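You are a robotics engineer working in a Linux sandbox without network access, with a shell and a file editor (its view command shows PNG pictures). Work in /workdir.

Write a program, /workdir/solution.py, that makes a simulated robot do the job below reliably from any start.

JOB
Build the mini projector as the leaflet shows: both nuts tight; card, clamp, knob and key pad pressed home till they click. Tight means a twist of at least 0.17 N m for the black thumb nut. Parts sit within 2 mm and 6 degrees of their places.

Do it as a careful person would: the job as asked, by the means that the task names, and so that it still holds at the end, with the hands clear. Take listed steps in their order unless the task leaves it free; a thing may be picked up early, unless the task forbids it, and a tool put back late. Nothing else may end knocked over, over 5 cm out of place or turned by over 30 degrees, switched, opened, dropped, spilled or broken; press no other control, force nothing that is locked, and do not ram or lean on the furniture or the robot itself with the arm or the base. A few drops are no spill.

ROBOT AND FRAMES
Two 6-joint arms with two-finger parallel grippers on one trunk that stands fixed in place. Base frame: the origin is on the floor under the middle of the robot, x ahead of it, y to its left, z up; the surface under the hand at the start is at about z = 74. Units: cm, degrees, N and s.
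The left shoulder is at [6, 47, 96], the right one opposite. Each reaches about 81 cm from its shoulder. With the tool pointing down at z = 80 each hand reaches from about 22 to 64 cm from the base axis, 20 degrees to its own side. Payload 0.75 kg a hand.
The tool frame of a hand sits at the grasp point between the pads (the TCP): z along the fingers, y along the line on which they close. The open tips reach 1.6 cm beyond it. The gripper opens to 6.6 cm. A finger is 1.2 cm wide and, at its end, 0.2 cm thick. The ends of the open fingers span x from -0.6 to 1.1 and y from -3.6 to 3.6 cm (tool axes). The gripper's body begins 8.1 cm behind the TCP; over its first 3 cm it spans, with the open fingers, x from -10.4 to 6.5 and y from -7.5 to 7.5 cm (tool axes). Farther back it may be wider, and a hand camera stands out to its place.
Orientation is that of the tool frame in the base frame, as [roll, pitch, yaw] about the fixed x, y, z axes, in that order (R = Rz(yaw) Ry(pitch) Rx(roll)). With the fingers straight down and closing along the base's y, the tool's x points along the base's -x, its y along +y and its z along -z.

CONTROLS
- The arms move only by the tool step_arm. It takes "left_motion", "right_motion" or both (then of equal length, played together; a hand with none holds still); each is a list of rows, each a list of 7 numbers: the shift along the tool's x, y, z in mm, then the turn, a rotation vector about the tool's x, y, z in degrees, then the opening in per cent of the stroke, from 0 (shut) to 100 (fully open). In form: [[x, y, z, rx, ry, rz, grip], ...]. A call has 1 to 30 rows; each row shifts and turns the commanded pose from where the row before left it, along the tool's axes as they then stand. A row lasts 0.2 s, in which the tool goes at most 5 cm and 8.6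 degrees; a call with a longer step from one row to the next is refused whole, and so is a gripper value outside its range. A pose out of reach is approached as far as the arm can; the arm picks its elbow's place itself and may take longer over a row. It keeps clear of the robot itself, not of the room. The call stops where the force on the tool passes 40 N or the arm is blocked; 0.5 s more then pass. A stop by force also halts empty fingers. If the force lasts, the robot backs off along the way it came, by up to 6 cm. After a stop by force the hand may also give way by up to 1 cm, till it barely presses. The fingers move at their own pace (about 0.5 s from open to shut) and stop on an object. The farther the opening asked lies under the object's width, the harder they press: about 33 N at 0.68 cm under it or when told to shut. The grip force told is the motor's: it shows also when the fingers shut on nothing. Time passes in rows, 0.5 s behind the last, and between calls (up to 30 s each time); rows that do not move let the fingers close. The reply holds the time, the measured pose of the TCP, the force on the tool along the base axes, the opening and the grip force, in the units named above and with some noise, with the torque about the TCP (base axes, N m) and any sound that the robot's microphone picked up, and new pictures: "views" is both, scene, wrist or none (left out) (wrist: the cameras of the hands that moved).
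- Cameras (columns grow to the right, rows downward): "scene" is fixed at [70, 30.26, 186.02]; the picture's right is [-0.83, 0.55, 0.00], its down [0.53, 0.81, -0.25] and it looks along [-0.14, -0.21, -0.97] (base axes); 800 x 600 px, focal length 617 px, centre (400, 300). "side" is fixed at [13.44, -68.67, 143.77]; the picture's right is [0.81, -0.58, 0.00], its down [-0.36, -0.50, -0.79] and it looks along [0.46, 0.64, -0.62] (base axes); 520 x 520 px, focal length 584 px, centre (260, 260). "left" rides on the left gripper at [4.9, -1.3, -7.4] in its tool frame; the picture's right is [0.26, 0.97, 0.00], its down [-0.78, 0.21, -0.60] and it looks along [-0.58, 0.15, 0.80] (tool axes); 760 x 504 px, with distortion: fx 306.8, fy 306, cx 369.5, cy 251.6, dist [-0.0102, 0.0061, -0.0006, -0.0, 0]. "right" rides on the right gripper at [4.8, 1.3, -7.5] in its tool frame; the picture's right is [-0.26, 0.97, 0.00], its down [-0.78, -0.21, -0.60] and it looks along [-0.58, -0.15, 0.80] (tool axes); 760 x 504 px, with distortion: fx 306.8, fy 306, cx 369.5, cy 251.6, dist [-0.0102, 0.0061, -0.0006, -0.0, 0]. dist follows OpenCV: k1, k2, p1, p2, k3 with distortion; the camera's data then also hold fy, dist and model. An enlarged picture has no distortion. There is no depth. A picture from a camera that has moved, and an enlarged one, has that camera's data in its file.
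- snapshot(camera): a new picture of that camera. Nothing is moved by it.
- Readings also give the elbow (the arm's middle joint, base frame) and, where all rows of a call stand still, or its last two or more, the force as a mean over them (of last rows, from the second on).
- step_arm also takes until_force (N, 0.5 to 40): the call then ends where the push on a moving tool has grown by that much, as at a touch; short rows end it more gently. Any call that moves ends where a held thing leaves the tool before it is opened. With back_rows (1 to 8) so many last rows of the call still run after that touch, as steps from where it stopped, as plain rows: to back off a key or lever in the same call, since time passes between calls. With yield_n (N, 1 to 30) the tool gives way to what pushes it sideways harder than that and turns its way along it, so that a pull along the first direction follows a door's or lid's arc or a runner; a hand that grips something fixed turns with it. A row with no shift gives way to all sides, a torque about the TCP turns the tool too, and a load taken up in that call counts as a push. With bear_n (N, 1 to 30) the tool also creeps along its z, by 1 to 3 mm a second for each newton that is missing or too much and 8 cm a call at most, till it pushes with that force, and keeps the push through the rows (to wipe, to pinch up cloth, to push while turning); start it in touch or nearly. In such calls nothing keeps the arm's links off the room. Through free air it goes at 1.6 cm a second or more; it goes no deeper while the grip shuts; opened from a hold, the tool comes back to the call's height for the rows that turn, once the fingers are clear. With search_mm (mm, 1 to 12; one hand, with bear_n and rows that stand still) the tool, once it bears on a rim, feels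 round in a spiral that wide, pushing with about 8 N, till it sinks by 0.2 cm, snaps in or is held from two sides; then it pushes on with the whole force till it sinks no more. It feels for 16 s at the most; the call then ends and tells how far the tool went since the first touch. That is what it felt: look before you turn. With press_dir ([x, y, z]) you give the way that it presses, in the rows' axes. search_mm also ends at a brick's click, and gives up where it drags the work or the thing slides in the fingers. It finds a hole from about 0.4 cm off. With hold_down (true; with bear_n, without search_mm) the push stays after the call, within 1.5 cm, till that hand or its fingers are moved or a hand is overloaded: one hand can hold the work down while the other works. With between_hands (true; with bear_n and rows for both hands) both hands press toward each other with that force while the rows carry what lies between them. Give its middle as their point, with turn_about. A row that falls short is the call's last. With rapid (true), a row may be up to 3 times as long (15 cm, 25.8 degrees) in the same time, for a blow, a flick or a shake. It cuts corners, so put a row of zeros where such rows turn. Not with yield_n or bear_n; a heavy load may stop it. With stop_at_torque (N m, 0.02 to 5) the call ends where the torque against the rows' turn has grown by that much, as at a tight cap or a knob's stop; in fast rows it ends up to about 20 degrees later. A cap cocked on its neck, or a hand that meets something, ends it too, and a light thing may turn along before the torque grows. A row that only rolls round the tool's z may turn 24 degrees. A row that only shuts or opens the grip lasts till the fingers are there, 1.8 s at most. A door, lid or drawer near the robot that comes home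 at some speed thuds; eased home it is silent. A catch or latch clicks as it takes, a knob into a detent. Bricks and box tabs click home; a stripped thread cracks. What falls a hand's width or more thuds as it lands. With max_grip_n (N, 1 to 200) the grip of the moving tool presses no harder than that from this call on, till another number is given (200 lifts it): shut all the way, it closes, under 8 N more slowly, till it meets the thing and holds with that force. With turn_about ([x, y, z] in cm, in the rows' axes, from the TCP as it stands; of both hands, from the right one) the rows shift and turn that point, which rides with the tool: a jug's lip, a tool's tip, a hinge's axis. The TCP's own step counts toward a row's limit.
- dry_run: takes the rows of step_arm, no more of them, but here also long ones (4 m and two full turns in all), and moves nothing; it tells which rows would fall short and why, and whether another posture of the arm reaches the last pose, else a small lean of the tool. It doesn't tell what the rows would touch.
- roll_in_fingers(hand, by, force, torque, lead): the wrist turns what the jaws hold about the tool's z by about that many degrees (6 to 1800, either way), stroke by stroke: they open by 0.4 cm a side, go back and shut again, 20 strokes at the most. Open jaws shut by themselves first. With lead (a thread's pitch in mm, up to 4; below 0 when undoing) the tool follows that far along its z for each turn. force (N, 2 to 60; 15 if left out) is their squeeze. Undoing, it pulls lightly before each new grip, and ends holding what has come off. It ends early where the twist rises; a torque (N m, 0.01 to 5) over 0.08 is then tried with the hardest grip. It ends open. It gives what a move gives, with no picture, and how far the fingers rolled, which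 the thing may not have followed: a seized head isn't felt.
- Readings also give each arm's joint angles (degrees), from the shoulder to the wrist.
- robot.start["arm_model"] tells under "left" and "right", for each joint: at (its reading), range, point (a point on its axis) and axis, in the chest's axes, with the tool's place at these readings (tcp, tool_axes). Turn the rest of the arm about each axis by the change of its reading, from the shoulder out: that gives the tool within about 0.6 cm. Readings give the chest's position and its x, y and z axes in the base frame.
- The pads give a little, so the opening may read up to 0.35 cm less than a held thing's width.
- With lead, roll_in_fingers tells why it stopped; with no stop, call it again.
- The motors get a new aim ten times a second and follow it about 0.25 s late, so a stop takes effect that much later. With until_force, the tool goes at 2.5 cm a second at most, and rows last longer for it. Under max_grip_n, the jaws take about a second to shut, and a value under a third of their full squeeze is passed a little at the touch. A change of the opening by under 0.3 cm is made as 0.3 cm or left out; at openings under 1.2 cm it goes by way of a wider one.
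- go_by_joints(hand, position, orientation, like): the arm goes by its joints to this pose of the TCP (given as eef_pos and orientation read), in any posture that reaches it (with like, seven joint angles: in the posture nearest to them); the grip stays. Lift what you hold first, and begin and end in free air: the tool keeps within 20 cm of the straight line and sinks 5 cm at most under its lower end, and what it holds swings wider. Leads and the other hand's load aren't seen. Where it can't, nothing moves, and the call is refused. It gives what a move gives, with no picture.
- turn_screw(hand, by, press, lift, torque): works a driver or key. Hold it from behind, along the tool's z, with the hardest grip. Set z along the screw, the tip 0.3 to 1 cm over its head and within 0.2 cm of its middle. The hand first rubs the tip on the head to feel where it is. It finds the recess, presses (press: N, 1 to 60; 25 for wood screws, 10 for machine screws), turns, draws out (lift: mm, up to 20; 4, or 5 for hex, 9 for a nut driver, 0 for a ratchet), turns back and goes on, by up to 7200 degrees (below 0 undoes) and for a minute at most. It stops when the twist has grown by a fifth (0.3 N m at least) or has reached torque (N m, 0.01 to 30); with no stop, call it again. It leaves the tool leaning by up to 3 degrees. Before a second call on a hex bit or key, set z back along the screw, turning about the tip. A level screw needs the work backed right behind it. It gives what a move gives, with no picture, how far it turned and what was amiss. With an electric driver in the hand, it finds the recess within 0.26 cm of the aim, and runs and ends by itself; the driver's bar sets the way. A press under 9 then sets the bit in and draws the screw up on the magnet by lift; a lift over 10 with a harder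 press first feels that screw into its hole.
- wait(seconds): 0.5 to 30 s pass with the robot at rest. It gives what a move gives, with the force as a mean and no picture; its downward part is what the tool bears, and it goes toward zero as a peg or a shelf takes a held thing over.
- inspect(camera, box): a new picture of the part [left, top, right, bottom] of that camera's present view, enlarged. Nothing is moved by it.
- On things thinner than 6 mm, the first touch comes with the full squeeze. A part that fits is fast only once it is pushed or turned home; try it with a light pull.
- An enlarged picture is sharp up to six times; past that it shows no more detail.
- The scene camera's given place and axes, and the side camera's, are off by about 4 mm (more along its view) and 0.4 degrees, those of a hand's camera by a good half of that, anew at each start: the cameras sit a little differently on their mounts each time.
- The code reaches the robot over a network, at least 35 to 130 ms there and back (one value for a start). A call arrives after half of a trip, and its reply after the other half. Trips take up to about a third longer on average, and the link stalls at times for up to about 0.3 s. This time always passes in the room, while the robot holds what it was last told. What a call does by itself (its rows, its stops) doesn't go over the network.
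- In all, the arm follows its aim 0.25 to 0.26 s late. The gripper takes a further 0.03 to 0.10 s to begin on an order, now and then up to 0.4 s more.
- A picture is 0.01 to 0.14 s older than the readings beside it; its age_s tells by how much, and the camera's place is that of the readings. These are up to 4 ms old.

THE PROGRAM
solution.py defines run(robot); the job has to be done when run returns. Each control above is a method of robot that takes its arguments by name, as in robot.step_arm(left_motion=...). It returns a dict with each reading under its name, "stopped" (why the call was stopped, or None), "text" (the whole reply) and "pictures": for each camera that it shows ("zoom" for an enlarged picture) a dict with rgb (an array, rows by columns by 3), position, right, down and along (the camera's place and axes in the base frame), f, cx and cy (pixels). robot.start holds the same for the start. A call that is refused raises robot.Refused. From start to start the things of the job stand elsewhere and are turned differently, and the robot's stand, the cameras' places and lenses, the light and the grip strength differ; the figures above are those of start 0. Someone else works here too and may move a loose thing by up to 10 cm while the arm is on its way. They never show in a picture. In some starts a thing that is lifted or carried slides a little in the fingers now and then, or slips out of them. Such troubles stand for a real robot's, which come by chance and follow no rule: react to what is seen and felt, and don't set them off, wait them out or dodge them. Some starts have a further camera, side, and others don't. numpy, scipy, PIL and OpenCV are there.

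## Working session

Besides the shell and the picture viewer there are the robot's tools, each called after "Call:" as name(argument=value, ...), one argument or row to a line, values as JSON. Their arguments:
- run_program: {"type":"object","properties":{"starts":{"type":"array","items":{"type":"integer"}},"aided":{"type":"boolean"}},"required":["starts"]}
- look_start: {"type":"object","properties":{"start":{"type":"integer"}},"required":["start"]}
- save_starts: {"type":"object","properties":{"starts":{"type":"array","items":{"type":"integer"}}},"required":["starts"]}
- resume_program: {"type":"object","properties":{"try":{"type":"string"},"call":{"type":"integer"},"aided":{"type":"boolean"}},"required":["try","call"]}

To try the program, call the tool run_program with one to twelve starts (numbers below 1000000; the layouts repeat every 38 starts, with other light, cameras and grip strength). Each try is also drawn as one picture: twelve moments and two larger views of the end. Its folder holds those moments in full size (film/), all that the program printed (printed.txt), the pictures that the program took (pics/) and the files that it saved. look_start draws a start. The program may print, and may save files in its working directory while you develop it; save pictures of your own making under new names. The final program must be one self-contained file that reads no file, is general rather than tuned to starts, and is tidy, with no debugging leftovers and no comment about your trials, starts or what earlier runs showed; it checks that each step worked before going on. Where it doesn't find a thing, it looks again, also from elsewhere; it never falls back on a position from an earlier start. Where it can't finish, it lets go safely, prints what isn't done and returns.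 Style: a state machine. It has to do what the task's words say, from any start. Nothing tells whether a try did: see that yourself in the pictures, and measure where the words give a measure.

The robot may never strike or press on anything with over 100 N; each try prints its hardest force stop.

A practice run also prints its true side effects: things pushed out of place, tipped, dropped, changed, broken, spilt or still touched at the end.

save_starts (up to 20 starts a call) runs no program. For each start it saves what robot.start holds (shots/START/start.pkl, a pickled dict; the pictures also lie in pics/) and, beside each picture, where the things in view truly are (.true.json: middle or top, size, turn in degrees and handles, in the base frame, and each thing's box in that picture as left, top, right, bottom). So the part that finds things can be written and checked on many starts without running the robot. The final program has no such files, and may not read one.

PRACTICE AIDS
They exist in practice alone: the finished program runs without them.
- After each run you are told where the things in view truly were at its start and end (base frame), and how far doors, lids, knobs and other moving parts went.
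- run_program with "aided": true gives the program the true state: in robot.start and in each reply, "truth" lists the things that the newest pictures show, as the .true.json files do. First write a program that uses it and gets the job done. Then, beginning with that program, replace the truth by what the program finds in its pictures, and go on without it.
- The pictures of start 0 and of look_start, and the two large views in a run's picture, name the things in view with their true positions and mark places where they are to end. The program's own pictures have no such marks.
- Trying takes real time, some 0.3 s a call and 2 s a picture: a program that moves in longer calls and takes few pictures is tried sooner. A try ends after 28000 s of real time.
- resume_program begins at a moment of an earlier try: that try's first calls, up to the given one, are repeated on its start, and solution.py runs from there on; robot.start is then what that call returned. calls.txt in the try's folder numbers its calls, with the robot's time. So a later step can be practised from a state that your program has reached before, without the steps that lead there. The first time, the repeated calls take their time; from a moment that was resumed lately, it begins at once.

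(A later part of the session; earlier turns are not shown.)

```bash
cd /workdir; cat src/40_vision.py src/45_match.py src/50_belief.py
```

```text
# ---------------------------------------------------------------- pictures and model fitting

class View:
    """A distortion-free picture and the frame of its camera (x right, y down, z ahead)."""

    def __init__(self, picture, camera):
        self.rgb = np.ascontiguousarray(picture["rgb"][..., :3])
        self.f = float(picture["f"])
        self.centre = np.array([picture["cx"], picture["cy"]], float) - 0.5
        self.size = np.array(self.rgb.shape[1::-1])
        self.camera, self.levels = camera, {}

    @property
    def pose(self):
        return self.camera.pose

    def pixels(self, local):
        return local[..., :2] / np.maximum(local[..., 2:], 0.05) * self.f + self.centre

    def project(self, points):
        return self.pixels(apply(inv(self.pose), points))

    def inside(self, uv, margin=2):
        return ((uv >= margin) & (uv <= self.size - 1 - margin)).all(-1)

    def on_plane(self, uv, z):
        """Where the rays of these pixels meet a level plane."""
        uv = np.asarray(uv, float)
        rays = np.concatenate([(uv - self.centre) / self.f, np.ones(uv.shape[:-1] + (1,))], -1) @ self.pose[:3, :3].T
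        return self.pose[:3, 3] + rays * ((z - self.pose[2, 3]) / np.minimum(rays[..., 2:], -1e-3))

    def scale_at(self, point):
        """Pixels to the centimetre at this place."""
        return self.f / max(1.0, apply(inv(self.pose), point)[2])

    def shrunk(self, factor):
        rgb = cv2.resize(self.rgb, None, fx=factor, fy=factor, interpolation=cv2.INTER_AREA)
        cx, cy = (self.centre + 0.5) * factor
        return View({"rgb": rgb, "f": self.f * factor, "cx": cx, "cy": cy}, self.camera)

    def tones(self, blur):
        """The picture's log colours, smoothed by so many pixels."""
        blur = round(blur * 2) / 2
        if blur not in self.levels:
            self.levels[blur] = tone(cv2.GaussianBlur(self.rgb.astype(np.float32), (0, 0), blur))
        return self.levels[blur]

    def departure(self):
        """Each pixel's tone less that of the blue table cloth."""
        tones = self.tones(0.5)
        some = tones[::3, ::3]
        blue = (some[..., 1] < -0.2) & (some[..., 2] < 0.1 - 0.25 * some[..., 1])
        return tones - (np.median(some[blue], axis=0) if blue.mean() > 0.03 else tone(CLOTH))

    def lookup(self, uv, blur):
        flat = uv.reshape(len(uv), -1, 2).astype(np.float32)
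        found = cv2.remap(self.tones(blur), flat, None, cv2.INTER_LINEAR, borderMode=cv2.BORDER_REPLICATE)
        return found.reshape(uv.shape[:-1] + (3,))


def camera_pose(picture):
    u, _, v = np.linalg.svd(np.array([picture["right"], picture["down"], picture["along"]], float).T)
    T = shift(*picture["position"])
    T[:3, :3] = u @ v
    return T


TONE_AXES = np.array([[0.45, 0.45, 0.45], [0.9, 0.0, -0.9], [-0.55, 1.1, -0.55]], np.float32)


def tone(rgb):
    """Lightness and two colour opponents, on a log scale so that light and colour cast are offsets."""
    logs = np.log(np.asarray(rgb, np.float32) + 10)
    return cv2.transform(logs, TONE_AXES) if logs.ndim == 3 else logs @ TONE_AXES.T


def cast(view, items, uv):
    """What the pixels would show of the (shape, pose) items: item index or -1, face, depth, colour."""
    rays = np.c_[(uv - view.centre) / view.f, np.ones(len(uv))].astype(np.float32)
    depth, owner, face = np.full(len(uv), np.inf, np.float32), np.full(len(uv), -1), np.zeros(len(uv), int)
    if not len(uv):
        return owner, face, depth, np.zeros((0, 3))
    u, v = np.ascontiguousarray(uv.T)
    to_camera = inv(view.pose)
    for k, (shape, pose) in enumerate(items):
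        T = to_camera @ pose
        local = apply(T, shape.vertices)
        corners, starts = view.pixels(local), shape.vertex_start[:-1]
        lows, highs = np.minimum.reduceat(corners, starts), np.maximum.reduceat(corners, starts)
        seen = (np.maximum.reduceat(local[:, 2], starts) > 0.1) & (lows < uv.max(0)).all(1) & (highs > uv.min(0)).all(1)
        normals = (shape.planes[:, :3] @ T[:3, :3].T).astype(np.float32)
        outside = (shape.planes[:, 3] - normals @ T[:3, 3]).astype(np.float32)
        for s in np.flatnonzero(seen):
            index = np.flatnonzero((u >= lows[s, 0]) & (u <= highs[s, 0]) & (v >= lows[s, 1]) & (v <= highs[s, 1]))
            if not len(index):
                continue
            a, b = shape.face_start[s], shape.face_start[s + 1]
            slope = normals[a:b] @ rays[index].T
            reach = -outside[a:b, None] / np.where(slope == 0, 1e-9, slope)
            entry = np.where(slope < 0, reach, -np.inf)
            near = entry.max(0)
            hit = (near < np.where(slope < 0, np.inf, reach).min(0)) & (near > 0) & (near < depth[index] - 1e-3)
            index = index[hit]
            depth[index], owner[index], face[index] = near[hit], k, a + entry[:, hit].argmax(0)
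    colour = np.tile(np.array(CLOTH, float), (len(uv), 1))
    for k, (shape, pose) in enumerate(items):
        faces = face[owner == k]
        colour[owner == k] = shape.colours[faces] * (0.68 + 0.32 * shape.planes[faces, :3] @ pose[2, :3])[:, None]
    return owner, face, depth, colour


class Outline:
    """The edges of a posed shape that a view should show, with the colour step expected across each."""

    def __init__(self, view, shape, pose, others, limit, side=1.3, only=None):
        T = inv(view.pose) @ pose
        facing = ((inv(T)[:3, 3] - shape.samples)[:, None] * shape.normals).sum(2) > 0
        local = apply(T, shape.samples)
        uv = view.pixels(local)
        wanted = np.where(shape.smooth, facing[:, 0] != facing[:, 1], facing.any(1))
        if only is not None:
            wanted &= only(shape.samples)
        index = np.flatnonzero(wanted & (local[:, 2] > 1) & view.inside(uv, 3))
        index = index[thin(len(index), 3 * limit)]
        local, uv = local[index], uv[index]
        run = view.pixels(local + 0.01 * shape.tangents[index] @ T[:3, :3].T) - uv
        normal = unit(run[:, ::-1] * [1, -1])
        owner, face, _, colour = cast(view, [(shape, pose)] + others, np.vstack([uv - side * normal, uv + side * normal]))
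        own = (owner == 0) & (face[:, None] == np.tile(shape.links[index, 2:], (2, 1))).any(1)
        tones = tone(colour).reshape(2, -1, 3)
        step = tones[1] - tones[0]
        strength = np.linalg.norm(step, axis=1)
        lengthwise = np.linalg.norm(run, axis=1) * local[:, 2] / view.f > 0.002
        keep = np.flatnonzero(own.reshape(2, -1).any(0) & (strength > 0.1) & lengthwise)
        keep = keep[thin(len(keep), limit)]
        self.view, self.index, self.uv, self.normal = view, index[keep], uv[keep], normal[keep]
        self.step, self.strength = unit(step[keep]).astype(np.float32), strength[keep]
        self.weight = np.clip(self.strength / 0.4, 0.3, 1.5)
        self.scale = view.f / local[keep, 2]
        axes = view.pose[:3, :3].T
        slide = (axes[None, :2] - (local[keep, :2] / local[keep, 2:])[:, :, None] * axes[2]) * self.scale[:, None, None]
        lever = (shape.samples[self.index] - shape.centre) @ pose[:3, :3].T
        self.motion = np.concatenate([slide, np.cross(lever[:, None], slide)], 2)

    def response(self, uv, blur):
        """How well the picture shows each edge at its places uv (edges x places x 2), from 0 to 1."""
        reach = self.normal[:, None] * (0.5 + blur)
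        seen = self.view.lookup(uv + reach, blur) - self.view.lookup(uv - reach, blur)
        agree = np.maximum(np.einsum("nkc,nc->nk", seen, self.step), 0)
        agree *= agree ** 2 / (np.einsum("nkc,nkc->nk", seen, seen) + 1e-6)
        return agree ** 2 / (agree ** 2 + (0.03 + 0.2 * self.strength[:, None]) ** 2), agree


def thin(count, limit):
    return np.arange(count) if count <= limit else np.sort(np.random.default_rng(0).choice(count, limit, False))


def nudged(shape, pose, delta):
    """The pose shifted, and turned about the shape's centre, in the frame's own axes."""
    centre = apply(pose, shape.centre)
    return shift(*centre) @ from_twist(delta) @ shift(*-centre) @ pose


def offset(shape, start, pose):
    centre = apply(start, shape.centre)
    return to_twist(shift(*-centre) @ pose @ inv(start) @ shift(*centre))


def spread(move, rise, tilt, spin):
    """Covariance of a pose from its deviations: level and upright in cm, tilt and spin in degrees."""
    return np.diag(np.square([move, move, rise, tilt * DEG, tilt * DEG, spin * DEG]))


def rough_poses(view, shape, pose, cov, others, count, only=None):
    """The few best alignments found by an annealed search through the prior."""
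    edges = Outline(view, shape, pose, others, 160, only=only)
    if len(edges.uv) < 8:
        return []
    root = np.linalg.cholesky(cov)
    motion = (edges.motion @ root).astype(np.float32)
    cells = 20
    cell = max(1.0, 3.0 * np.sqrt((motion ** 2).sum(2)).max(1).mean() / cells)
    grid = np.stack(np.meshgrid(*[np.arange(-cells, cells + 1)] * 2), -1).reshape(-1, 2).astype(np.float32) * cell
    places = edges.uv[:, None].astype(np.float32) + grid
    width = 2 * cells + 1
    patch = (edges.response(places, max(1.0, 0.5 * cell))[0] * (edges.weight / edges.weight.sum())[:, None])
    patch = patch.reshape(-1, width).astype(np.float32)
    wide = cv2.blur(cv2.dilate(patch, np.ones((3, 3), np.uint8)), (3, 3))
    base = (np.arange(len(motion)) * width * width).astype(np.int32)
    steps_u, steps_v = motion[:, 0].T / cell, motion[:, 1].T / cell

    def rate(trials, table):
        u = np.clip(trials @ steps_u + (cells + 0.5), 0, width - 1).astype(np.int32)
        v = np.clip(trials @ steps_v + (cells + 0.5), 0, width - 1).astype(np.int32)
        return table.ravel().take(base + v * width + u).sum(1) - 0.004 * (trials ** 2).sum(1)

    rng = np.random.default_rng(1)
    metric = np.einsum("nia,nib->ab", motion, motion) / len(motion) / cell ** 2
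    trials = (rng.standard_normal((2500, 6)) * 1.25).astype(np.float32)
    trials[0] = 0
    for size, table, kept in ((None, wide, 40), (1.5, wide, 16), (0.9, patch, 8), (0.5, patch, count)):
        if size:
            jitter = np.linalg.cholesky(np.linalg.inv(metric / size ** 2 + 4 * np.eye(6)))
            copies = np.repeat(trials, 1000 // len(trials), 0)
            trials = np.vstack([trials, copies + rng.standard_normal(copies.shape) @ jitter.T]).astype(np.float32)
        scores = rate(trials, table)
        best = []
        while len(best) < kept and scores.max() > -1:
            best.append((scores.max(), trials[scores.argmax()]))
            apart = trials - best[-1][1]
            scores[((apart @ metric) * apart).sum(1) < 9] = -1
        trials = np.array([t for _, t in best])
    return [nudged(shape, pose, root @ t) for score, t in best if score > 0.72 * best[0][0]]


class Fit:
    """A fitted pose with its covariance, the prior it began from, and a merit: about the share of edges found."""

    def __init__(self, pose, cov=None, start=None, prior=None, merit=0.0):
        self.pose, self.cov, self.start, self.prior, self.merit = pose, cov, start, prior, merit


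def edge_matches(edges, reach):
    """Candidate places along each edge's normal and how strongly the picture supports them."""
    pitch = max(0.5, reach / 12)
    steps = np.arange(-reach, reach + 0.01, pitch)
    level, raw = edges.response(edges.uv[:, None] + steps[None, :, None] * edges.normal[:, None], max(1.0, pitch))
    before, middle, after = raw[:, :-2], raw[:, 1:-1], raw[:, 2:]
    peak = (middle >= before) & (middle > after)
    fine = 0.5 * (before - after) / np.minimum(before - 2 * middle + after, -1e-6)
    return steps[1:-1] + pitch * np.where(peak, fine, 0), level[:, 1:-1] * peak


def refine(view, shape, pose, start, cov, others, reaches, limit=400, only=None):
    """Robust least squares on the edges, with the prior (start, cov)."""
    prior = np.linalg.inv(cov)
    for reach in reaches:
        edges = Outline(view, shape, pose, others, limit, only=only)
        if len(edges.uv) < 8:
            return Fit(pose)
        places, support = edge_matches(edges, reach)
        rows = np.einsum("ni,nia->na", edges.normal, edges.motion)
        weight, slack = edges.weight, 0.7 + 0.008 * edges.scale
        drift, delta = offset(shape, start, pose), np.zeros(6)
        for width in np.geomspace(max(reach / 2.5, 1.0), max(reach / 8, 0.5), 7):
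            sigma = np.maximum(width, slack)
            error = places - (rows @ delta)[:, None]
            odds = support * np.exp(-0.5 * (error / sigma[:, None]) ** 2)
            total = odds.sum(1)
            w = weight * total / (total + 0.15) / sigma ** 2 * min(1.0, 100 / len(rows))
            info = (rows.T * w) @ rows + prior
            pull = (odds * error).sum(1) / (total + 1e-9)
            delta = delta + np.linalg.solve(info, rows.T @ (w * pull) - prior @ (drift + delta))
        pose = nudged(shape, pose, delta)
    drift = offset(shape, start, pose)
    quality = float((weight * odds.max(1)).sum() / weight.sum())
    return Fit(pose, np.linalg.inv(info), start, cov, quality * len(rows) / (len(rows) + 10) - 0.002 * drift @ prior @ drift)


def fit(view, shape, start, cov, others=(), riders=(), count=3, only=None):
    """Aligns a shape with the view. Others stay where they are; riders move with the shape."""
    def context(pose):
        return list(others) + [(s, pose @ T) for s, T in riders]

    rough = rough_poses(view, shape, start, cov, context(start), count, only)
    tried = [refine(view, shape, T, start, cov, context(T), (9,), 200, only) for T in rough]
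    if not tried:
        return Fit(start)
    best = max(tried, key=lambda f: f.merit)
    return refine(view, shape, best.pose, start, cov, context(best.pose), (6, 3.5), only=only)


# ---------------------------------------------------------------- telling things from the cloth and from each other

def squash(departure):
    """Colour departures pressed into the unit ball, with shade counting for little."""
    departure = departure * np.array([0.22, 1, 1], np.float32)
    return departure / np.sqrt((departure ** 2).sum(-1, keepdims=True) + 0.09)


def silhouette(view, items, margin=0):
    mask = np.zeros(view.rgb.shape[:2], np.uint8)
    for shape, pose in items:
        local = apply(inv(view.pose) @ pose, shape.vertices)
        uv = np.clip(view.pixels(local), -2e4, 2e4).astype(np.int32)
        for a, b in zip(shape.vertex_start, shape.vertex_start[1:]):
            if local[a:b, 2].min() > 0.3:
                cv2.fillConvexPoly(mask, cv2.convexHull(uv[a:b]), 1)
    return cv2.dilate(mask, np.ones((2 * margin + 1,) * 2, np.uint8)) > 0


def table_outline(view):
    """The corners, in the base frame, of as much of the table as the view shows."""
    cloth = (np.linalg.norm(view.departure[..., 1:], axis=2) < 0.16).astype(np.uint8)
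    cloth = cv2.morphologyEx(cloth, cv2.MORPH_OPEN, np.ones((7, 7), np.uint8))
    _, labels, stats, _ = cv2.connectedComponentsWithStats(cloth)
    wide = 1 + np.flatnonzero(stats[1:, 4] >= 0.15 * stats[1:, 4].max(initial=1))
    rows, columns = np.nonzero(np.isin(labels, wide)[::2, ::2])
    points = view.on_plane(2.0 * np.c_[columns, rows], TABLE)[:, :2]
    return points[np.abs(points - (50, 0)).max(1) < 80]


def pixel_grid(low, high):
    return np.stack(np.meshgrid(np.arange(low[0], high[0]), np.arange(low[1], high[1])), -1).astype(float)


class Matcher:
    """Slides drawings of posed shapes over the free part of a view."""

    def __init__(self, view, free):
        self.view, self.pad = view, int(view.size.max() // 3)
        self.seen = squash(view.departure) * free[..., None]
        signal = np.dstack([2 * self.seen, -1.0 * free]).astype(np.float32)
        self.signal = np.pad(signal, ((self.pad,) * 2, (self.pad,) * 2, (0, 0)))

    def slide(self, parts, pose, reach):
        """The best pose within reach (pixels) and how much of the picture the parts explain there."""
        view, items = self.view, [(shape, pose @ T) for shape, T in parts]
        corners = np.vstack([view.project(apply(T, shape.vertices)) for shape, T in items])
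        low = np.maximum(np.floor(corners.min(0)).astype(int), reach - self.pad)
        high = np.minimum(np.ceil(corners.max(0)).astype(int) + 1, view.size + self.pad - reach)
        if (high <= low).any():
            return 0.0, pose
        grid = pixel_grid(low, high)
        drawing = squash(tone(cast(view, items, grid.reshape(-1, 2))[3]) - tone(CLOTH)).reshape(grid.shape[:2] + (3,))
        drawing = np.dstack([drawing, (drawing ** 2).sum(2)]).astype(np.float32)
        (left, top), (right, bottom) = low + self.pad - reach, high + self.pad + reach
        _, gain, _, step = cv2.minMaxLoc(cv2.matchTemplate(self.signal[top:bottom, left:right], drawing, cv2.TM_CCORR))
        centre = apply(pose, parts[0][0].centre)
        return gain, shift(*view.on_plane(view.project(centre) + step - reach, centre[2]) - centre) @ pose


def likeness(view, shape, pose, others):
    """How well the picture's colours agree with the shape's, from 0 to 1."""
    corners = view.project(apply(pose, shape.vertices))
    uv = np.random.default_rng(0).uniform(corners.min(0), corners.max(0), (900, 2))
    uv = uv[view.inside(uv)]
    owner, _, _, colour = cast(view, [(shape, pose)] + others, uv)
    columns, rows = np.round(uv[owner == 0]).astype(int).T
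    if len(rows) < 10:
        return 0.0
    error = squash(view.departure[rows, columns]) - squash(tone(colour[owner == 0]) - tone(CLOTH))
    return float(np.exp(-(error ** 2).sum(1) / 0.25).mean())


# ---------------------------------------------------------------- one Kalman filter for arms, cameras and things

class Belief:
    """The joint uncertainty of all frames, six error terms each."""

    def __init__(self):
        self.frames, self.cov = [], np.zeros((0, 0))

    def enrol(self, frame):
        self.frames.append(frame)
        self.cov = np.pad(self.cov, (0, 6))
        return slice(len(self.cov) - 6, len(self.cov))

    def update(self, H, innovation, noise):
        gain = np.linalg.solve(H @ self.cov @ H.T + noise, H @ self.cov).T
        self.cov -= gain @ H @ self.cov
        self.cov = (self.cov + self.cov.T) / 2
        change = gain @ innovation
        for frame in self.frames:
            frame.correct(change[frame.slot])


class Frame:
    """A pose relative to a parent frame. Its errors are a shift and a turn in the parent's axes."""

    def __init__(self, belief, parent, local, cov):
        self.belief, self.parent, self.local = belief, parent, local
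        self.slot = belief.enrol(self)
        self.loosen(cov)

    @property
    def pose(self):
        return self.parent.pose @ self.local if self.parent else self.local

    def attach(self, parent, pose, cov):
        self.parent, self.local = parent, inv(parent.pose) @ pose if parent else pose
        self.fade(0.0, cov)

    def loosen(self, cov):
        self.belief.cov[self.slot, self.slot] += cov

    def fade(self, keep, cov):
        self.belief.cov[self.slot] *= keep
        self.belief.cov[:, self.slot] *= keep
        self.loosen((1 - keep ** 2) * cov)

    def correct(self, change):
        origin = self.local[:3, 3]
        self.local = shift(*origin) @ from_twist(change) @ shift(*-origin) @ self.local

    def sway(self):
        """The twist about the base origin that each error term gives this frame."""
        H = self.parent.sway() if self.parent else np.zeros((6, len(self.belief.cov)))
        H[:, self.slot] += adjoint((self.parent.pose if self.parent else np.eye(4)) @ shift(*self.local[:3, 3]))
        return H

    def rides_on(self, other):
        return self.parent is not None and (self.parent is other or self.parent.rides_on(other))


class Joints(Frame):
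    """An arm's tool as its joints place it. Its errors are the offsets of the joint readings."""

    BENDING = np.array([0.0, 0.0, 0.05, 0.35, 0.4, 0.0])

    def __init__(self, belief, hand):
        super().__init__(belief, None, np.eye(4), np.diag(np.square(np.array([0.9, 0.6, 0.7, 1.6, 1.0, 1.4]) * DEG)))
        self.hand, self.offsets, self.read, self.bend = hand, np.zeros(6), np.zeros(6), np.zeros(6)

    def take(self, read):
        self.read, self.bend = read, self.BENDING * gravity_torques(self.hand, read)
        self.correct(np.zeros(6))

    def correct(self, change):
        self.offsets = self.offsets + change / DEG
        self.local = forward(self.hand, self.read + self.offsets + self.bend)

    def sway(self):
        H = np.zeros((6, len(self.belief.cov)))
        H[:, self.slot] = adjoint(shift(*self.local[:3, 3])) @ jacobian(self.hand, self.read + self.offsets)
        return H
```

```bash
cd /workdir; cat src/55_arm.py src/60_sight.py
```

```text
# ---------------------------------------------------------------- arms

class Trouble(Exception):
    """A step did not work out; the state machine looks again and retries."""


def pose_of(reply, hand):
    T = shift(*reply[hand + "_eef_pos"])
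    T[:3, :3] = Rotation.from_euler("xyz", reply[hand + "_orientation"], degrees=True).as_matrix()
    return T


def line(A, B, step=2.5):
    """Poses from A (left out) to B, slowing toward the end."""
    distance, angle = gap(A, B)
    count = math.ceil(1.5 * max(distance / step, angle / 6.0, 0.1))
    return [blend(A, B, 1 - (1 - (i + 1) / count) ** 1.5) for i in range(count)]


class Arm:
    """Moves the true tool pose, making up for the joints' offsets, sag and friction."""

    SAG = np.array([0.0, -0.115, -0.14, -0.8, -0.8, 0.0])
    FRICTION = np.array([0.25, 0.7, 0.4, 0.12, 0.15, 0.3])
    STICKY = np.array([0.25, 0.2, 0.25, 0.06, 0.06, 0.4])
    TURNING = 0.8
    RAMP = (0.6, 0.9, 1.0)
    STIFFNESS = np.array([2.0, 4.3, 2.1, 0.43, 1.0, 0.3])
    FLEX = spread(0.025, 0.025, 0.1, 0.06)

    def __init__(self, robot, belief, hand):
        self.robot, self.hand = robot, hand
        self.joints = Joints(belief, hand)
        self.tool = Frame(belief, self.joints, np.eye(4), self.FLEX)
        self.aim, self.grip, self.heard = None, FULL_OPENING, ""
        self.way, self.lag = np.ones(6), np.zeros(6)
        self.calibrated = self.parked = False
        self.take(robot.start)
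        self.mount = inv(pose_of(robot.start, hand)) @ camera_pose(robot.start["pictures"][hand])
        self.camera = Frame(belief, self.tool, self.mount, spread(0.2, 0.25, 0.15, 0.15))

    @property
    def pose(self):
        return self.tool.pose

    def hand_items(self):
        return [(jaws(round(self.opening, 1)), self.pose), (PALM, self.pose)]

    def link_items(self):
        frames = link_frames(self.hand, self.joints.read)
        return [(UPPER_LINK, frames[1]), (FORE_LINK, frames[2])]

    def take(self, reply):
        self.reply, self.opening = reply, reply[self.hand + "_opening"]
        self.force = np.array(reply.get(self.hand + "_mean force", reply[self.hand + "_contact_force"]))
        self.heard += reply["text"]
        read = inverse(self.hand, pose_of(reply, self.hand))
        told = np.delete(reply[self.hand + "_joint angles"], 2)
        self.follow(read if np.abs(read - told).max() < 3 else told)
        if reply["stopped"]:
            self.aim = pose_of(reply, self.hand)
        return reply

    def follow(self, read):
        before = self.joints.pose
        self.joints.take(read)
        distance, angle = gap(before, self.joints.pose)
        keep = math.exp(-distance / 25 - angle / 60)
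        self.tool.fade(keep, self.FLEX)
        self.tool.local = from_twist(keep * to_twist(self.tool.local))

    def angles(self, pose):
        """The joint readings at which the tool truly has this pose."""
        q = inverse(self.hand, pose @ inv(self.tool.local))
        if np.isnan(q).any():
            raise Trouble("a pose is out of reach")
        return q - self.joints.offsets - Joints.BENDING * gravity_torques(self.hand, q)

    def send(self, aims, **options):
        rows, aim = [], self.aim
        for target in aims:
            distance, angle = gap(aim, target)
            for left in range(math.ceil(max(distance / 4.8, angle / 8.3, 0.5)), 0, -1):
                step = to_twist(inv(aim) @ target) / left
                aim = aim @ from_twist(step)
                rows.append([*step[:3] * 10, *step[3:] / DEG, min(100.0, 100 * self.grip / FULL_OPENING)])
        self.aim = aim
        for first in range(0, len(rows), 30):
            motion = {self.hand + "_motion": np.array(rows[first:first + 30]).tolist()}
            if self.take(self.robot.step_arm(**motion, **options))["stopped"]:
                raise Trouble("the %s arm stopped: %s" % (self.hand, self.reply["stopped"]))

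    def jump(self, pose):
        """Goes by the joints through free air; after it the commanded pose is known."""
        q = self.angles(pose)
        aim = forward(self.hand, q + self.SAG * gravity_torques(self.hand, q))
        angles = Rotation.from_matrix(aim[:3, :3]).as_euler("xyz", degrees=True)
        self.aim = aim
        self.take(self.robot.go_by_joints(hand=self.hand, position=aim[:3, 3].tolist(), orientation=angles.tolist(),
                                          like=np.insert(q, 2, 0).tolist()))

    def glide(self, poses, push=None):
        """Follows true tool poses. With push (N, base axes) it also leans on what it touches."""
        start = expected = self.joints.read
        aims = []
        for pose in poses:
            q = self.angles(pose)
            moves = ((q - expected) * self.way > 0) | (np.abs(q - expected) > self.STICKY)
            self.way = np.where(moves, np.sign(q - expected), self.way)
            expected = np.where(moves, q, expected)
            lean = 0.0
            if push is not None:
                torques = jacobian(self.hand, q)[:3].T @ push / 100
                self.way = np.where(np.abs(torques) > 0.3 * self.STIFFNESS * self.FRICTION, np.sign(torques), self.way)
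                lean = torques / self.STIFFNESS
            aims.append(forward(self.hand, expected + self.SAG * gravity_torques(self.hand, q) + self.FRICTION * self.way + self.lag + lean))
        self.parked = False
        self.send(aims)
        if push is None:
            self.lag = np.clip(self.lag + 0.4 * (expected - self.joints.read) * (np.abs(expected - start) > 0.8), -0.8, 0.8)

    def trim(self, pose, point):
        """A small step toward a tool pose. A joint that would have to turn back a little stays, and the others make up for it."""
        error = self.angles(pose) - self.joints.read
        motion = np.diag([1, 1, 0.4, 7, 7, 7]) @ adjoint(shift(*-self.pose[:3, :3] @ point)) @ jacobian(self.hand, self.joints.read)
        free, step = (error * self.way > 0) | (np.abs(error) > self.STICKY), np.zeros(6)
        free[3:5] = True
        step[free] = np.linalg.lstsq(motion[:, free], motion @ error, rcond=None)[0]
        way = np.where(np.abs(step) > 0.06, np.sign(step), self.way)
        step += self.TURNING * self.FRICTION * (way - self.way)
        self.way, command = way, inverse(self.hand, self.aim)
        self.send([forward(self.hand, command + share * step) for share in self.RAMP])

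    def miss(self, pose, point=(0, 0, TIP)):
        """How far a point that rides on the tool is from where this tool pose would put it."""
        return apply(pose, point) - apply(self.pose, point)

    def move(self, pose, within=0.5, point=(0, 0, TIP), step=2.5):
        """A straight move, trimmed until the point is this close to its aim."""
        if gap(self.pose, pose)[0] > 0.4 or gap(self.pose, pose)[1] > 1.5:
            self.glide(line(self.pose, pose, step))
        for _ in range(6):
            note("servo", self, self.miss(pose, point), within)
            if np.linalg.norm(self.miss(pose, point) * [1, 1, 0.4]) < within:
                break
            self.trim(pose, point)
        return float(np.linalg.norm(self.miss(pose, point)))

        self.grip = min(max(opening, 0.0), FULL_OPENING)
        self.send([self.aim] * 3)


# ---------------------------------------------------------------- what is where

ON_TABLE = spread(3.0, 0.02, 0.1, 20)
TUMBLED = spread(3.0, 0.3, 5, 20)
IN_HOLDER = spread(0.05, 0.02, 0.8, 0.8)


def model_error(ray, radius):
    """The covariance that blur and small faults of a model leave in a pose, for a thing of this size at this ray."""
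    blur = 0.008 + 0.0006 * np.linalg.norm(ray)
    cov = np.diag(np.square([blur] * 3 + [0.08 * DEG + blur / radius] * 3))
    cov[:3, :3] += np.outer(ray, ray) * (blur / radius) ** 2
    cov[3:, 3:] += (np.eye(3) - np.outer(unit(ray), unit(ray))) * (1.5 * blur / radius) ** 2
    return cov


class Thing(Frame):
    def __init__(self, belief, name):
        super().__init__(belief, None, np.eye(4), np.zeros((6, 6)))
        self.name, self.kind, self.shape = name, KINDS[name], KINDS[name].shape
        self.known = self.seated = False

    @property
    def centre(self):
        return apply(self.pose, self.shape.centre)


class World:
    """The things on the table, and the looks that find them and keep the arms' calibration."""

    def __init__(self, robot):
        self.robot, self.belief = robot, Belief()
        self.arms = {hand: Arm(robot, self.belief, hand) for hand in HANDS}
        self.cameras = {hand: arm.camera for hand, arm in self.arms.items()}
        self.cameras["scene"] = Frame(self.belief, None, camera_pose(robot.start["pictures"]["scene"]), spread(0.4, 0.8, 0.4, 0.4))
        self.things = [Thing(self.belief, name) for name in list(KINDS) + list(PAIRS)]
        self.table, self.reserved = np.zeros((0, 2), np.float32), []

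    def named(self, name):
        return next(thing for thing in self.things if thing.name == name)

    def missing(self):
        return [thing for thing in self.things if not thing.known]

    def riders(self, frame):
        return [thing for thing in self.things if thing.known and thing.rides_on(frame)]

    def forget(self, thing):
        for lost in [thing] + self.riders(thing):
            lost.known = False

    def obstacles(self, *without):
        left_out = [thing for frame in without for thing in [frame] + self.riders(frame)]
        return [(PLATFORM, np.eye(4))] + [(t.shape, t.pose) for t in self.things if t.known and t not in left_out]

    def occluders(self, view, *without):
        items = self.obstacles(*without)
        for arm in self.arms.values():
            items += arm.hand_items() + ([] if arm.camera is view.camera else arm.link_items())
        return items

    def room(self, points, *without):
        """How far places on the table (... x 2) are from every thing and from the table's edge."""
        points = np.concatenate([points, np.zeros(points.shape[:-1] + (1,))], -1)
        sides = ConvexHull(self.table).equations
        room = -(points[..., :2] @ sides[:, :2].T + sides[:, 2]).max(-1) - 1
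        for shape, pose in self.obstacles(*without) + self.reserved:
            points[..., 2] = apply(pose, shape.centre)[2]
            outside = np.abs(apply(inv(pose), points) - shape.centre) - (shape.high - shape.centre)
            room = np.minimum(room, np.linalg.norm(np.maximum(outside, 0), axis=-1))
        return room

    def view(self, eye, centre=None, radius=0.0):
        """A new picture from a camera, enlarged round a place if one is given."""
        picture, camera = self.robot.start["pictures"][eye], self.cameras[eye]
        size = np.array(picture["rgb"].shape[1::-1])
        low, span = np.zeros(2), size
        if centre is not None:
            whole = View(picture, camera)
            span = size * np.clip(2 * max(radius, 5.6) * whole.scale_at(centre) / size[1], 1 / 6, 1)
            low = np.clip(whole.project(centre) - span / 2, 0, size - span)
        corners = [int(round(v)) for v in (*low, *(low + span))]
        return View(self.robot.inspect(camera=eye, box=corners)["pictures"]["zoom"], camera)

    # -- measuring known things

    def lever(self, camera, frame, shape):
        """How the error terms move a shape, about its centre, as the camera sees it."""
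        return adjoint(shift(*-apply(frame.pose, shape.centre))) @ (frame.sway() - camera.sway())

    def doubt(self, camera, frame, shape):
        H = self.lever(camera, frame, shape)
        return H @ self.belief.cov @ H.T

    def absorb(self, camera, frame, shape, found):
        """Feeds what a fit adds to its prior into the filter. A thing that has clearly moved is loosened first."""
        posterior = np.linalg.inv(found.cov)
        noise = np.linalg.inv(posterior - 0.999 * np.linalg.inv(found.prior))
        seen = offset(shape, frame.pose, found.start) + noise @ posterior @ offset(shape, found.start, found.pose)
        noise = noise + model_error(apply(frame.pose, shape.centre) - camera.pose[:3, 3], shape.radius)
        if isinstance(frame, Thing) and seen @ np.linalg.solve(self.doubt(camera, frame, shape) + noise, seen) > 30:
            frame.loosen(spread(0.5, 0.5, 5, 5) if frame.parent else spread(0.5, 0.01, 0.05, 5))
        self.belief.update(self.lever(camera, frame, shape), seen, noise)

    def measure(self, view, thing, slacks=((0.1, 1),), least=0.27):
        """Fits a known thing in a view, allowing in turn for each slack (cm, degrees). True if it was seen."""
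        others = self.occluders(view, thing)
        riders = [(t.shape, inv(thing.pose) @ t.pose) for t in self.riders(thing)]
        tried = []
        for move, spin in slacks:
            free = spread(move, move, spin, spin) if thing.parent else spread(move, 0.05, 0.3, spin)
            prior = 1.5 * self.doubt(view.camera, thing, thing.shape) + free
            tried.append(fit(view, thing.shape, thing.pose, prior, others, riders))
            if tried[-1].merit > least + 0.15:
                break
        found = max(tried, key=lambda f: f.merit)
        note("measure", thing, view, found)
        if found.merit > least:
            self.absorb(view.camera, thing, thing.shape, found)
        return found.merit > least

    def turned_round(self, view, thing):
        """Whether a lopsided thing on the table fits the view better the other way round."""
        others, prior = self.occluders(view, thing), spread(0.25, 0.05, 0.5, 3)
        flipped = shift(*thing.centre) @ turn(2, 180) @ shift(*-thing.centre) @ thing.pose
        as_is, other = (fit(view, thing.shape, pose, prior, others) for pose in (thing.pose, flipped))
        if other.merit > as_is.merit + 0.03:
            self.enter(thing, view.camera, other, [])
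        return other.merit > as_is.merit + 0.03

    def measure_fingers(self, view, arm):
        """The fingers in the hand's own picture show how its camera is mounted."""
        shape = jaws(round(arm.opening, 2))
        prior = 1.5 * self.doubt(view.camera, arm.tool, shape) + spread(0.02, 0.02, 0.1, 0.1)
        found = fit(view, shape, arm.pose, prior)
        note("fingers", arm, view, found)
        if found.merit > 0.4:
            self.absorb(view.camera, arm.tool, shape, found)

    # -- finding missing things

    def free_pixels(self, view):
        """Where the view shows the table with nothing known before it."""
        slab = Shape([Solid([(x, y, z) for x, y in self.table for z in (TABLE, TABLE + 0.1)], CLOTH, True)], 20)
        grid = pixel_grid((0, 0), view.size // 4 + 1) * 4
        places = view.on_plane(grid.reshape(-1, 2), TABLE)
        sides = slab.planes[np.abs(slab.planes[:, 2]) < 0.5]
        on_table = ((places @ sides[:, :3].T + sides[:, 3]).max(1) < -1).reshape(grid.shape[:2])
        on_table = np.kron(on_table, np.ones((4, 4), bool))[:view.size[1], :view.size[0]]
        margin = int(0.35 * view.scale_at(view.on_plane(view.size / 2, TABLE)) + 0.5)
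        return on_table & ~silhouette(view, self.occluders(view), margin)

    def blobs(self, view, least):
        """Unexplained patches of at least this area (square cm), as (pixel, radius in cm)."""
        marked = (np.linalg.norm(view.departure[..., 1:], axis=2) > 0.19) & self.free_pixels(view)
        marked = cv2.morphologyEx(marked.astype(np.uint8), cv2.MORPH_OPEN, np.ones((3, 3), np.uint8))
        _, _, stats, middles = cv2.connectedComponentsWithStats(marked)
        found = []
        for (_, _, width, height, area), uv in zip(stats[1:], middles[1:]):
            scale = view.scale_at(view.on_plane(uv, TABLE))
            if area > least * scale ** 2:
                found.append((uv, math.hypot(width, height) / 2 / scale))
        return found

    def guesses(self, view, direction, radius, names, tumbled):
        """What the blob in this direction may be, as (merit, name, fit, contents)."""
        def ground(z):
            return view.on_plane(view.project(direction), z)

        large = KINDS[names[0]].large
        small = view.shrunk(min(1.0, (2.0 if large else 5.5) / view.scale_at(ground(TABLE))))
        matcher, drawn = Matcher(small, self.free_pixels(small)), []
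        reach = int((0.4 * radius + 0.7) * small.scale_at(ground(TABLE)))
        lacking = [thing.name for thing in self.missing()]
        for name in names:
            kind = KINDS[name]
            contents = [(KINDS[n].shape, T) for n, T in kind.sites if n in lacking]
            for rest, load in itertools.product(kind.rests if tumbled else kind.rests[:kind.usual],
                                                [contents, []] if name == "cradle" and contents else [contents]):
                span = 360 // sum(np.allclose((rest @ twin)[2, :3], rest[2, :3]) for twin in kind.twins)
                for yaw in range(-20, 21, 5) if name == "leaflet" else range(0, span, 15):
                    pose = turn(2, yaw) @ rest
                    centre = apply(pose, kind.shape.centre)
                    pose = shift(*ground(centre[2]) - centre) @ pose
                    drawn.append((*matcher.slide([(kind.shape, np.eye(4))] + load, pose, reach), name, load))
        drawn.sort(key=lambda entry: -entry[0])
        chosen, others = [], self.occluders(view)
        for gain, pose, name, load in drawn:
            alike = [T for _, T, n, _ in chosen if n == name]
            fresh = all(gap(T, pose @ twin)[1] > 35 for T in alike for twin in KINDS[name].twins)
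            if gain > 0.6 * drawn[0][0] > 0 and len(chosen) < 6 and len(alike) < 3 and fresh:
                chosen.append((gain / drawn[0][0], pose, name, load))
        results = []
        for share, pose, name, load in chosen:
            shape = KINDS[name].shape
            pose = matcher.slide([(shape, np.eye(4))] + load, pose, reach // 2)[1]
            centre = apply(pose, shape.centre)
            H = adjoint(shift(*-centre)) @ view.camera.sway()
            errors, ray = np.sqrt(np.diag(H @ self.belief.cov @ H.T)), np.r_[centre - view.pose[:3, 3], 0, 0, 0]
            prior = spread(*[0.5 if large else 0.2] * 2, (4 if tumbled else 0.5) + errors[3:5].max() / DEG, 6)
            found = fit(view, shape, pose, prior + np.outer(ray, ray) * (errors[2] / ray[2]) ** 2, others, load, 2)
            colours = likeness(view, shape, found.pose, others + [(s, found.pose @ T) for s, T in load])
            note("guess", name, view, found, share, colours)
            results.append((found.merit * (0.5 + 0.5 * share) * (0.6 + 0.4 * colours), name, found, load))
        return results

    def lay(self, thing, pose):
        """Notes that a thing lies on the table, in the rest nearest to this pose."""
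        twin, k = min(itertools.product(thing.kind.twins, range(len(thing.kind.rests))),
                      key=lambda pair: np.linalg.norm(thing.kind.rests[pair[1]][2, :3] - (pose @ pair[0])[2, :3]))
        level = turn(2, heading(pose @ twin @ inv(thing.kind.rests[k]))) @ thing.kind.rests[k] @ inv(twin)
        level = shift(*(apply(pose, thing.shape.centre) - apply(level, thing.shape.centre))[:2]) @ level
        thing.attach(None, level, ON_TABLE if k < thing.kind.usual and thing.name != "leaflet" else TUMBLED)
        thing.known = True

    def enter(self, thing, camera, found, contents):
        """Notes a newly found thing, and what it holds."""
        self.lay(thing, found.pose)
        self.absorb(camera, thing, thing.shape, found)
        for shape, site in contents:
            held = next((t for t in self.missing() if t.shape is shape), None)
            if held:
                held.attach(thing, thing.pose @ site, IN_HOLDER)
                held.known = True

    def discover(self, eye, tumbled=False):
        """Looks for the missing things among what a camera shows on the table."""
        view = self.view(eye)
        if eye == "scene" and not len(self.table):
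            self.table = cv2.convexHull(table_outline(view).astype(np.float32))[:, 0]
        for least, wanted in ((150, lambda t: t.name == "leaflet"), (40, lambda t: t.kind.large),
                              (1.2, lambda t: not t.kind.large), (1.2, lambda t: not t.kind.large)):
            names = list(dict.fromkeys(t.name for t in self.missing() if wanted(t)))
            guesses = []
            for uv, radius in self.blobs(view, least) if names else []:
                place = view.on_plane(uv, TABLE + 1.5)
                if least > 100:
                    guesses += self.guesses(view, place, radius, names, False)
                elif radius < 9 or least > 10:
                    guesses += self.guesses(self.view(eye, place, radius + 4), place, radius, names, tumbled)
            for merit, name, found, contents in sorted(guesses, key=lambda guess: -guess[0]):
                thing = next((t for t in self.missing() if t.name == name), None)
                if thing and merit > 0.2 and found.pose[0, 3] > 17 and clearance(thing.shape, found.pose, self.obstacles()[1:]) > -0.3:
                    note("enter", name, view, found, merit)
                    self.enter(thing, view.camera, found, contents)
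```

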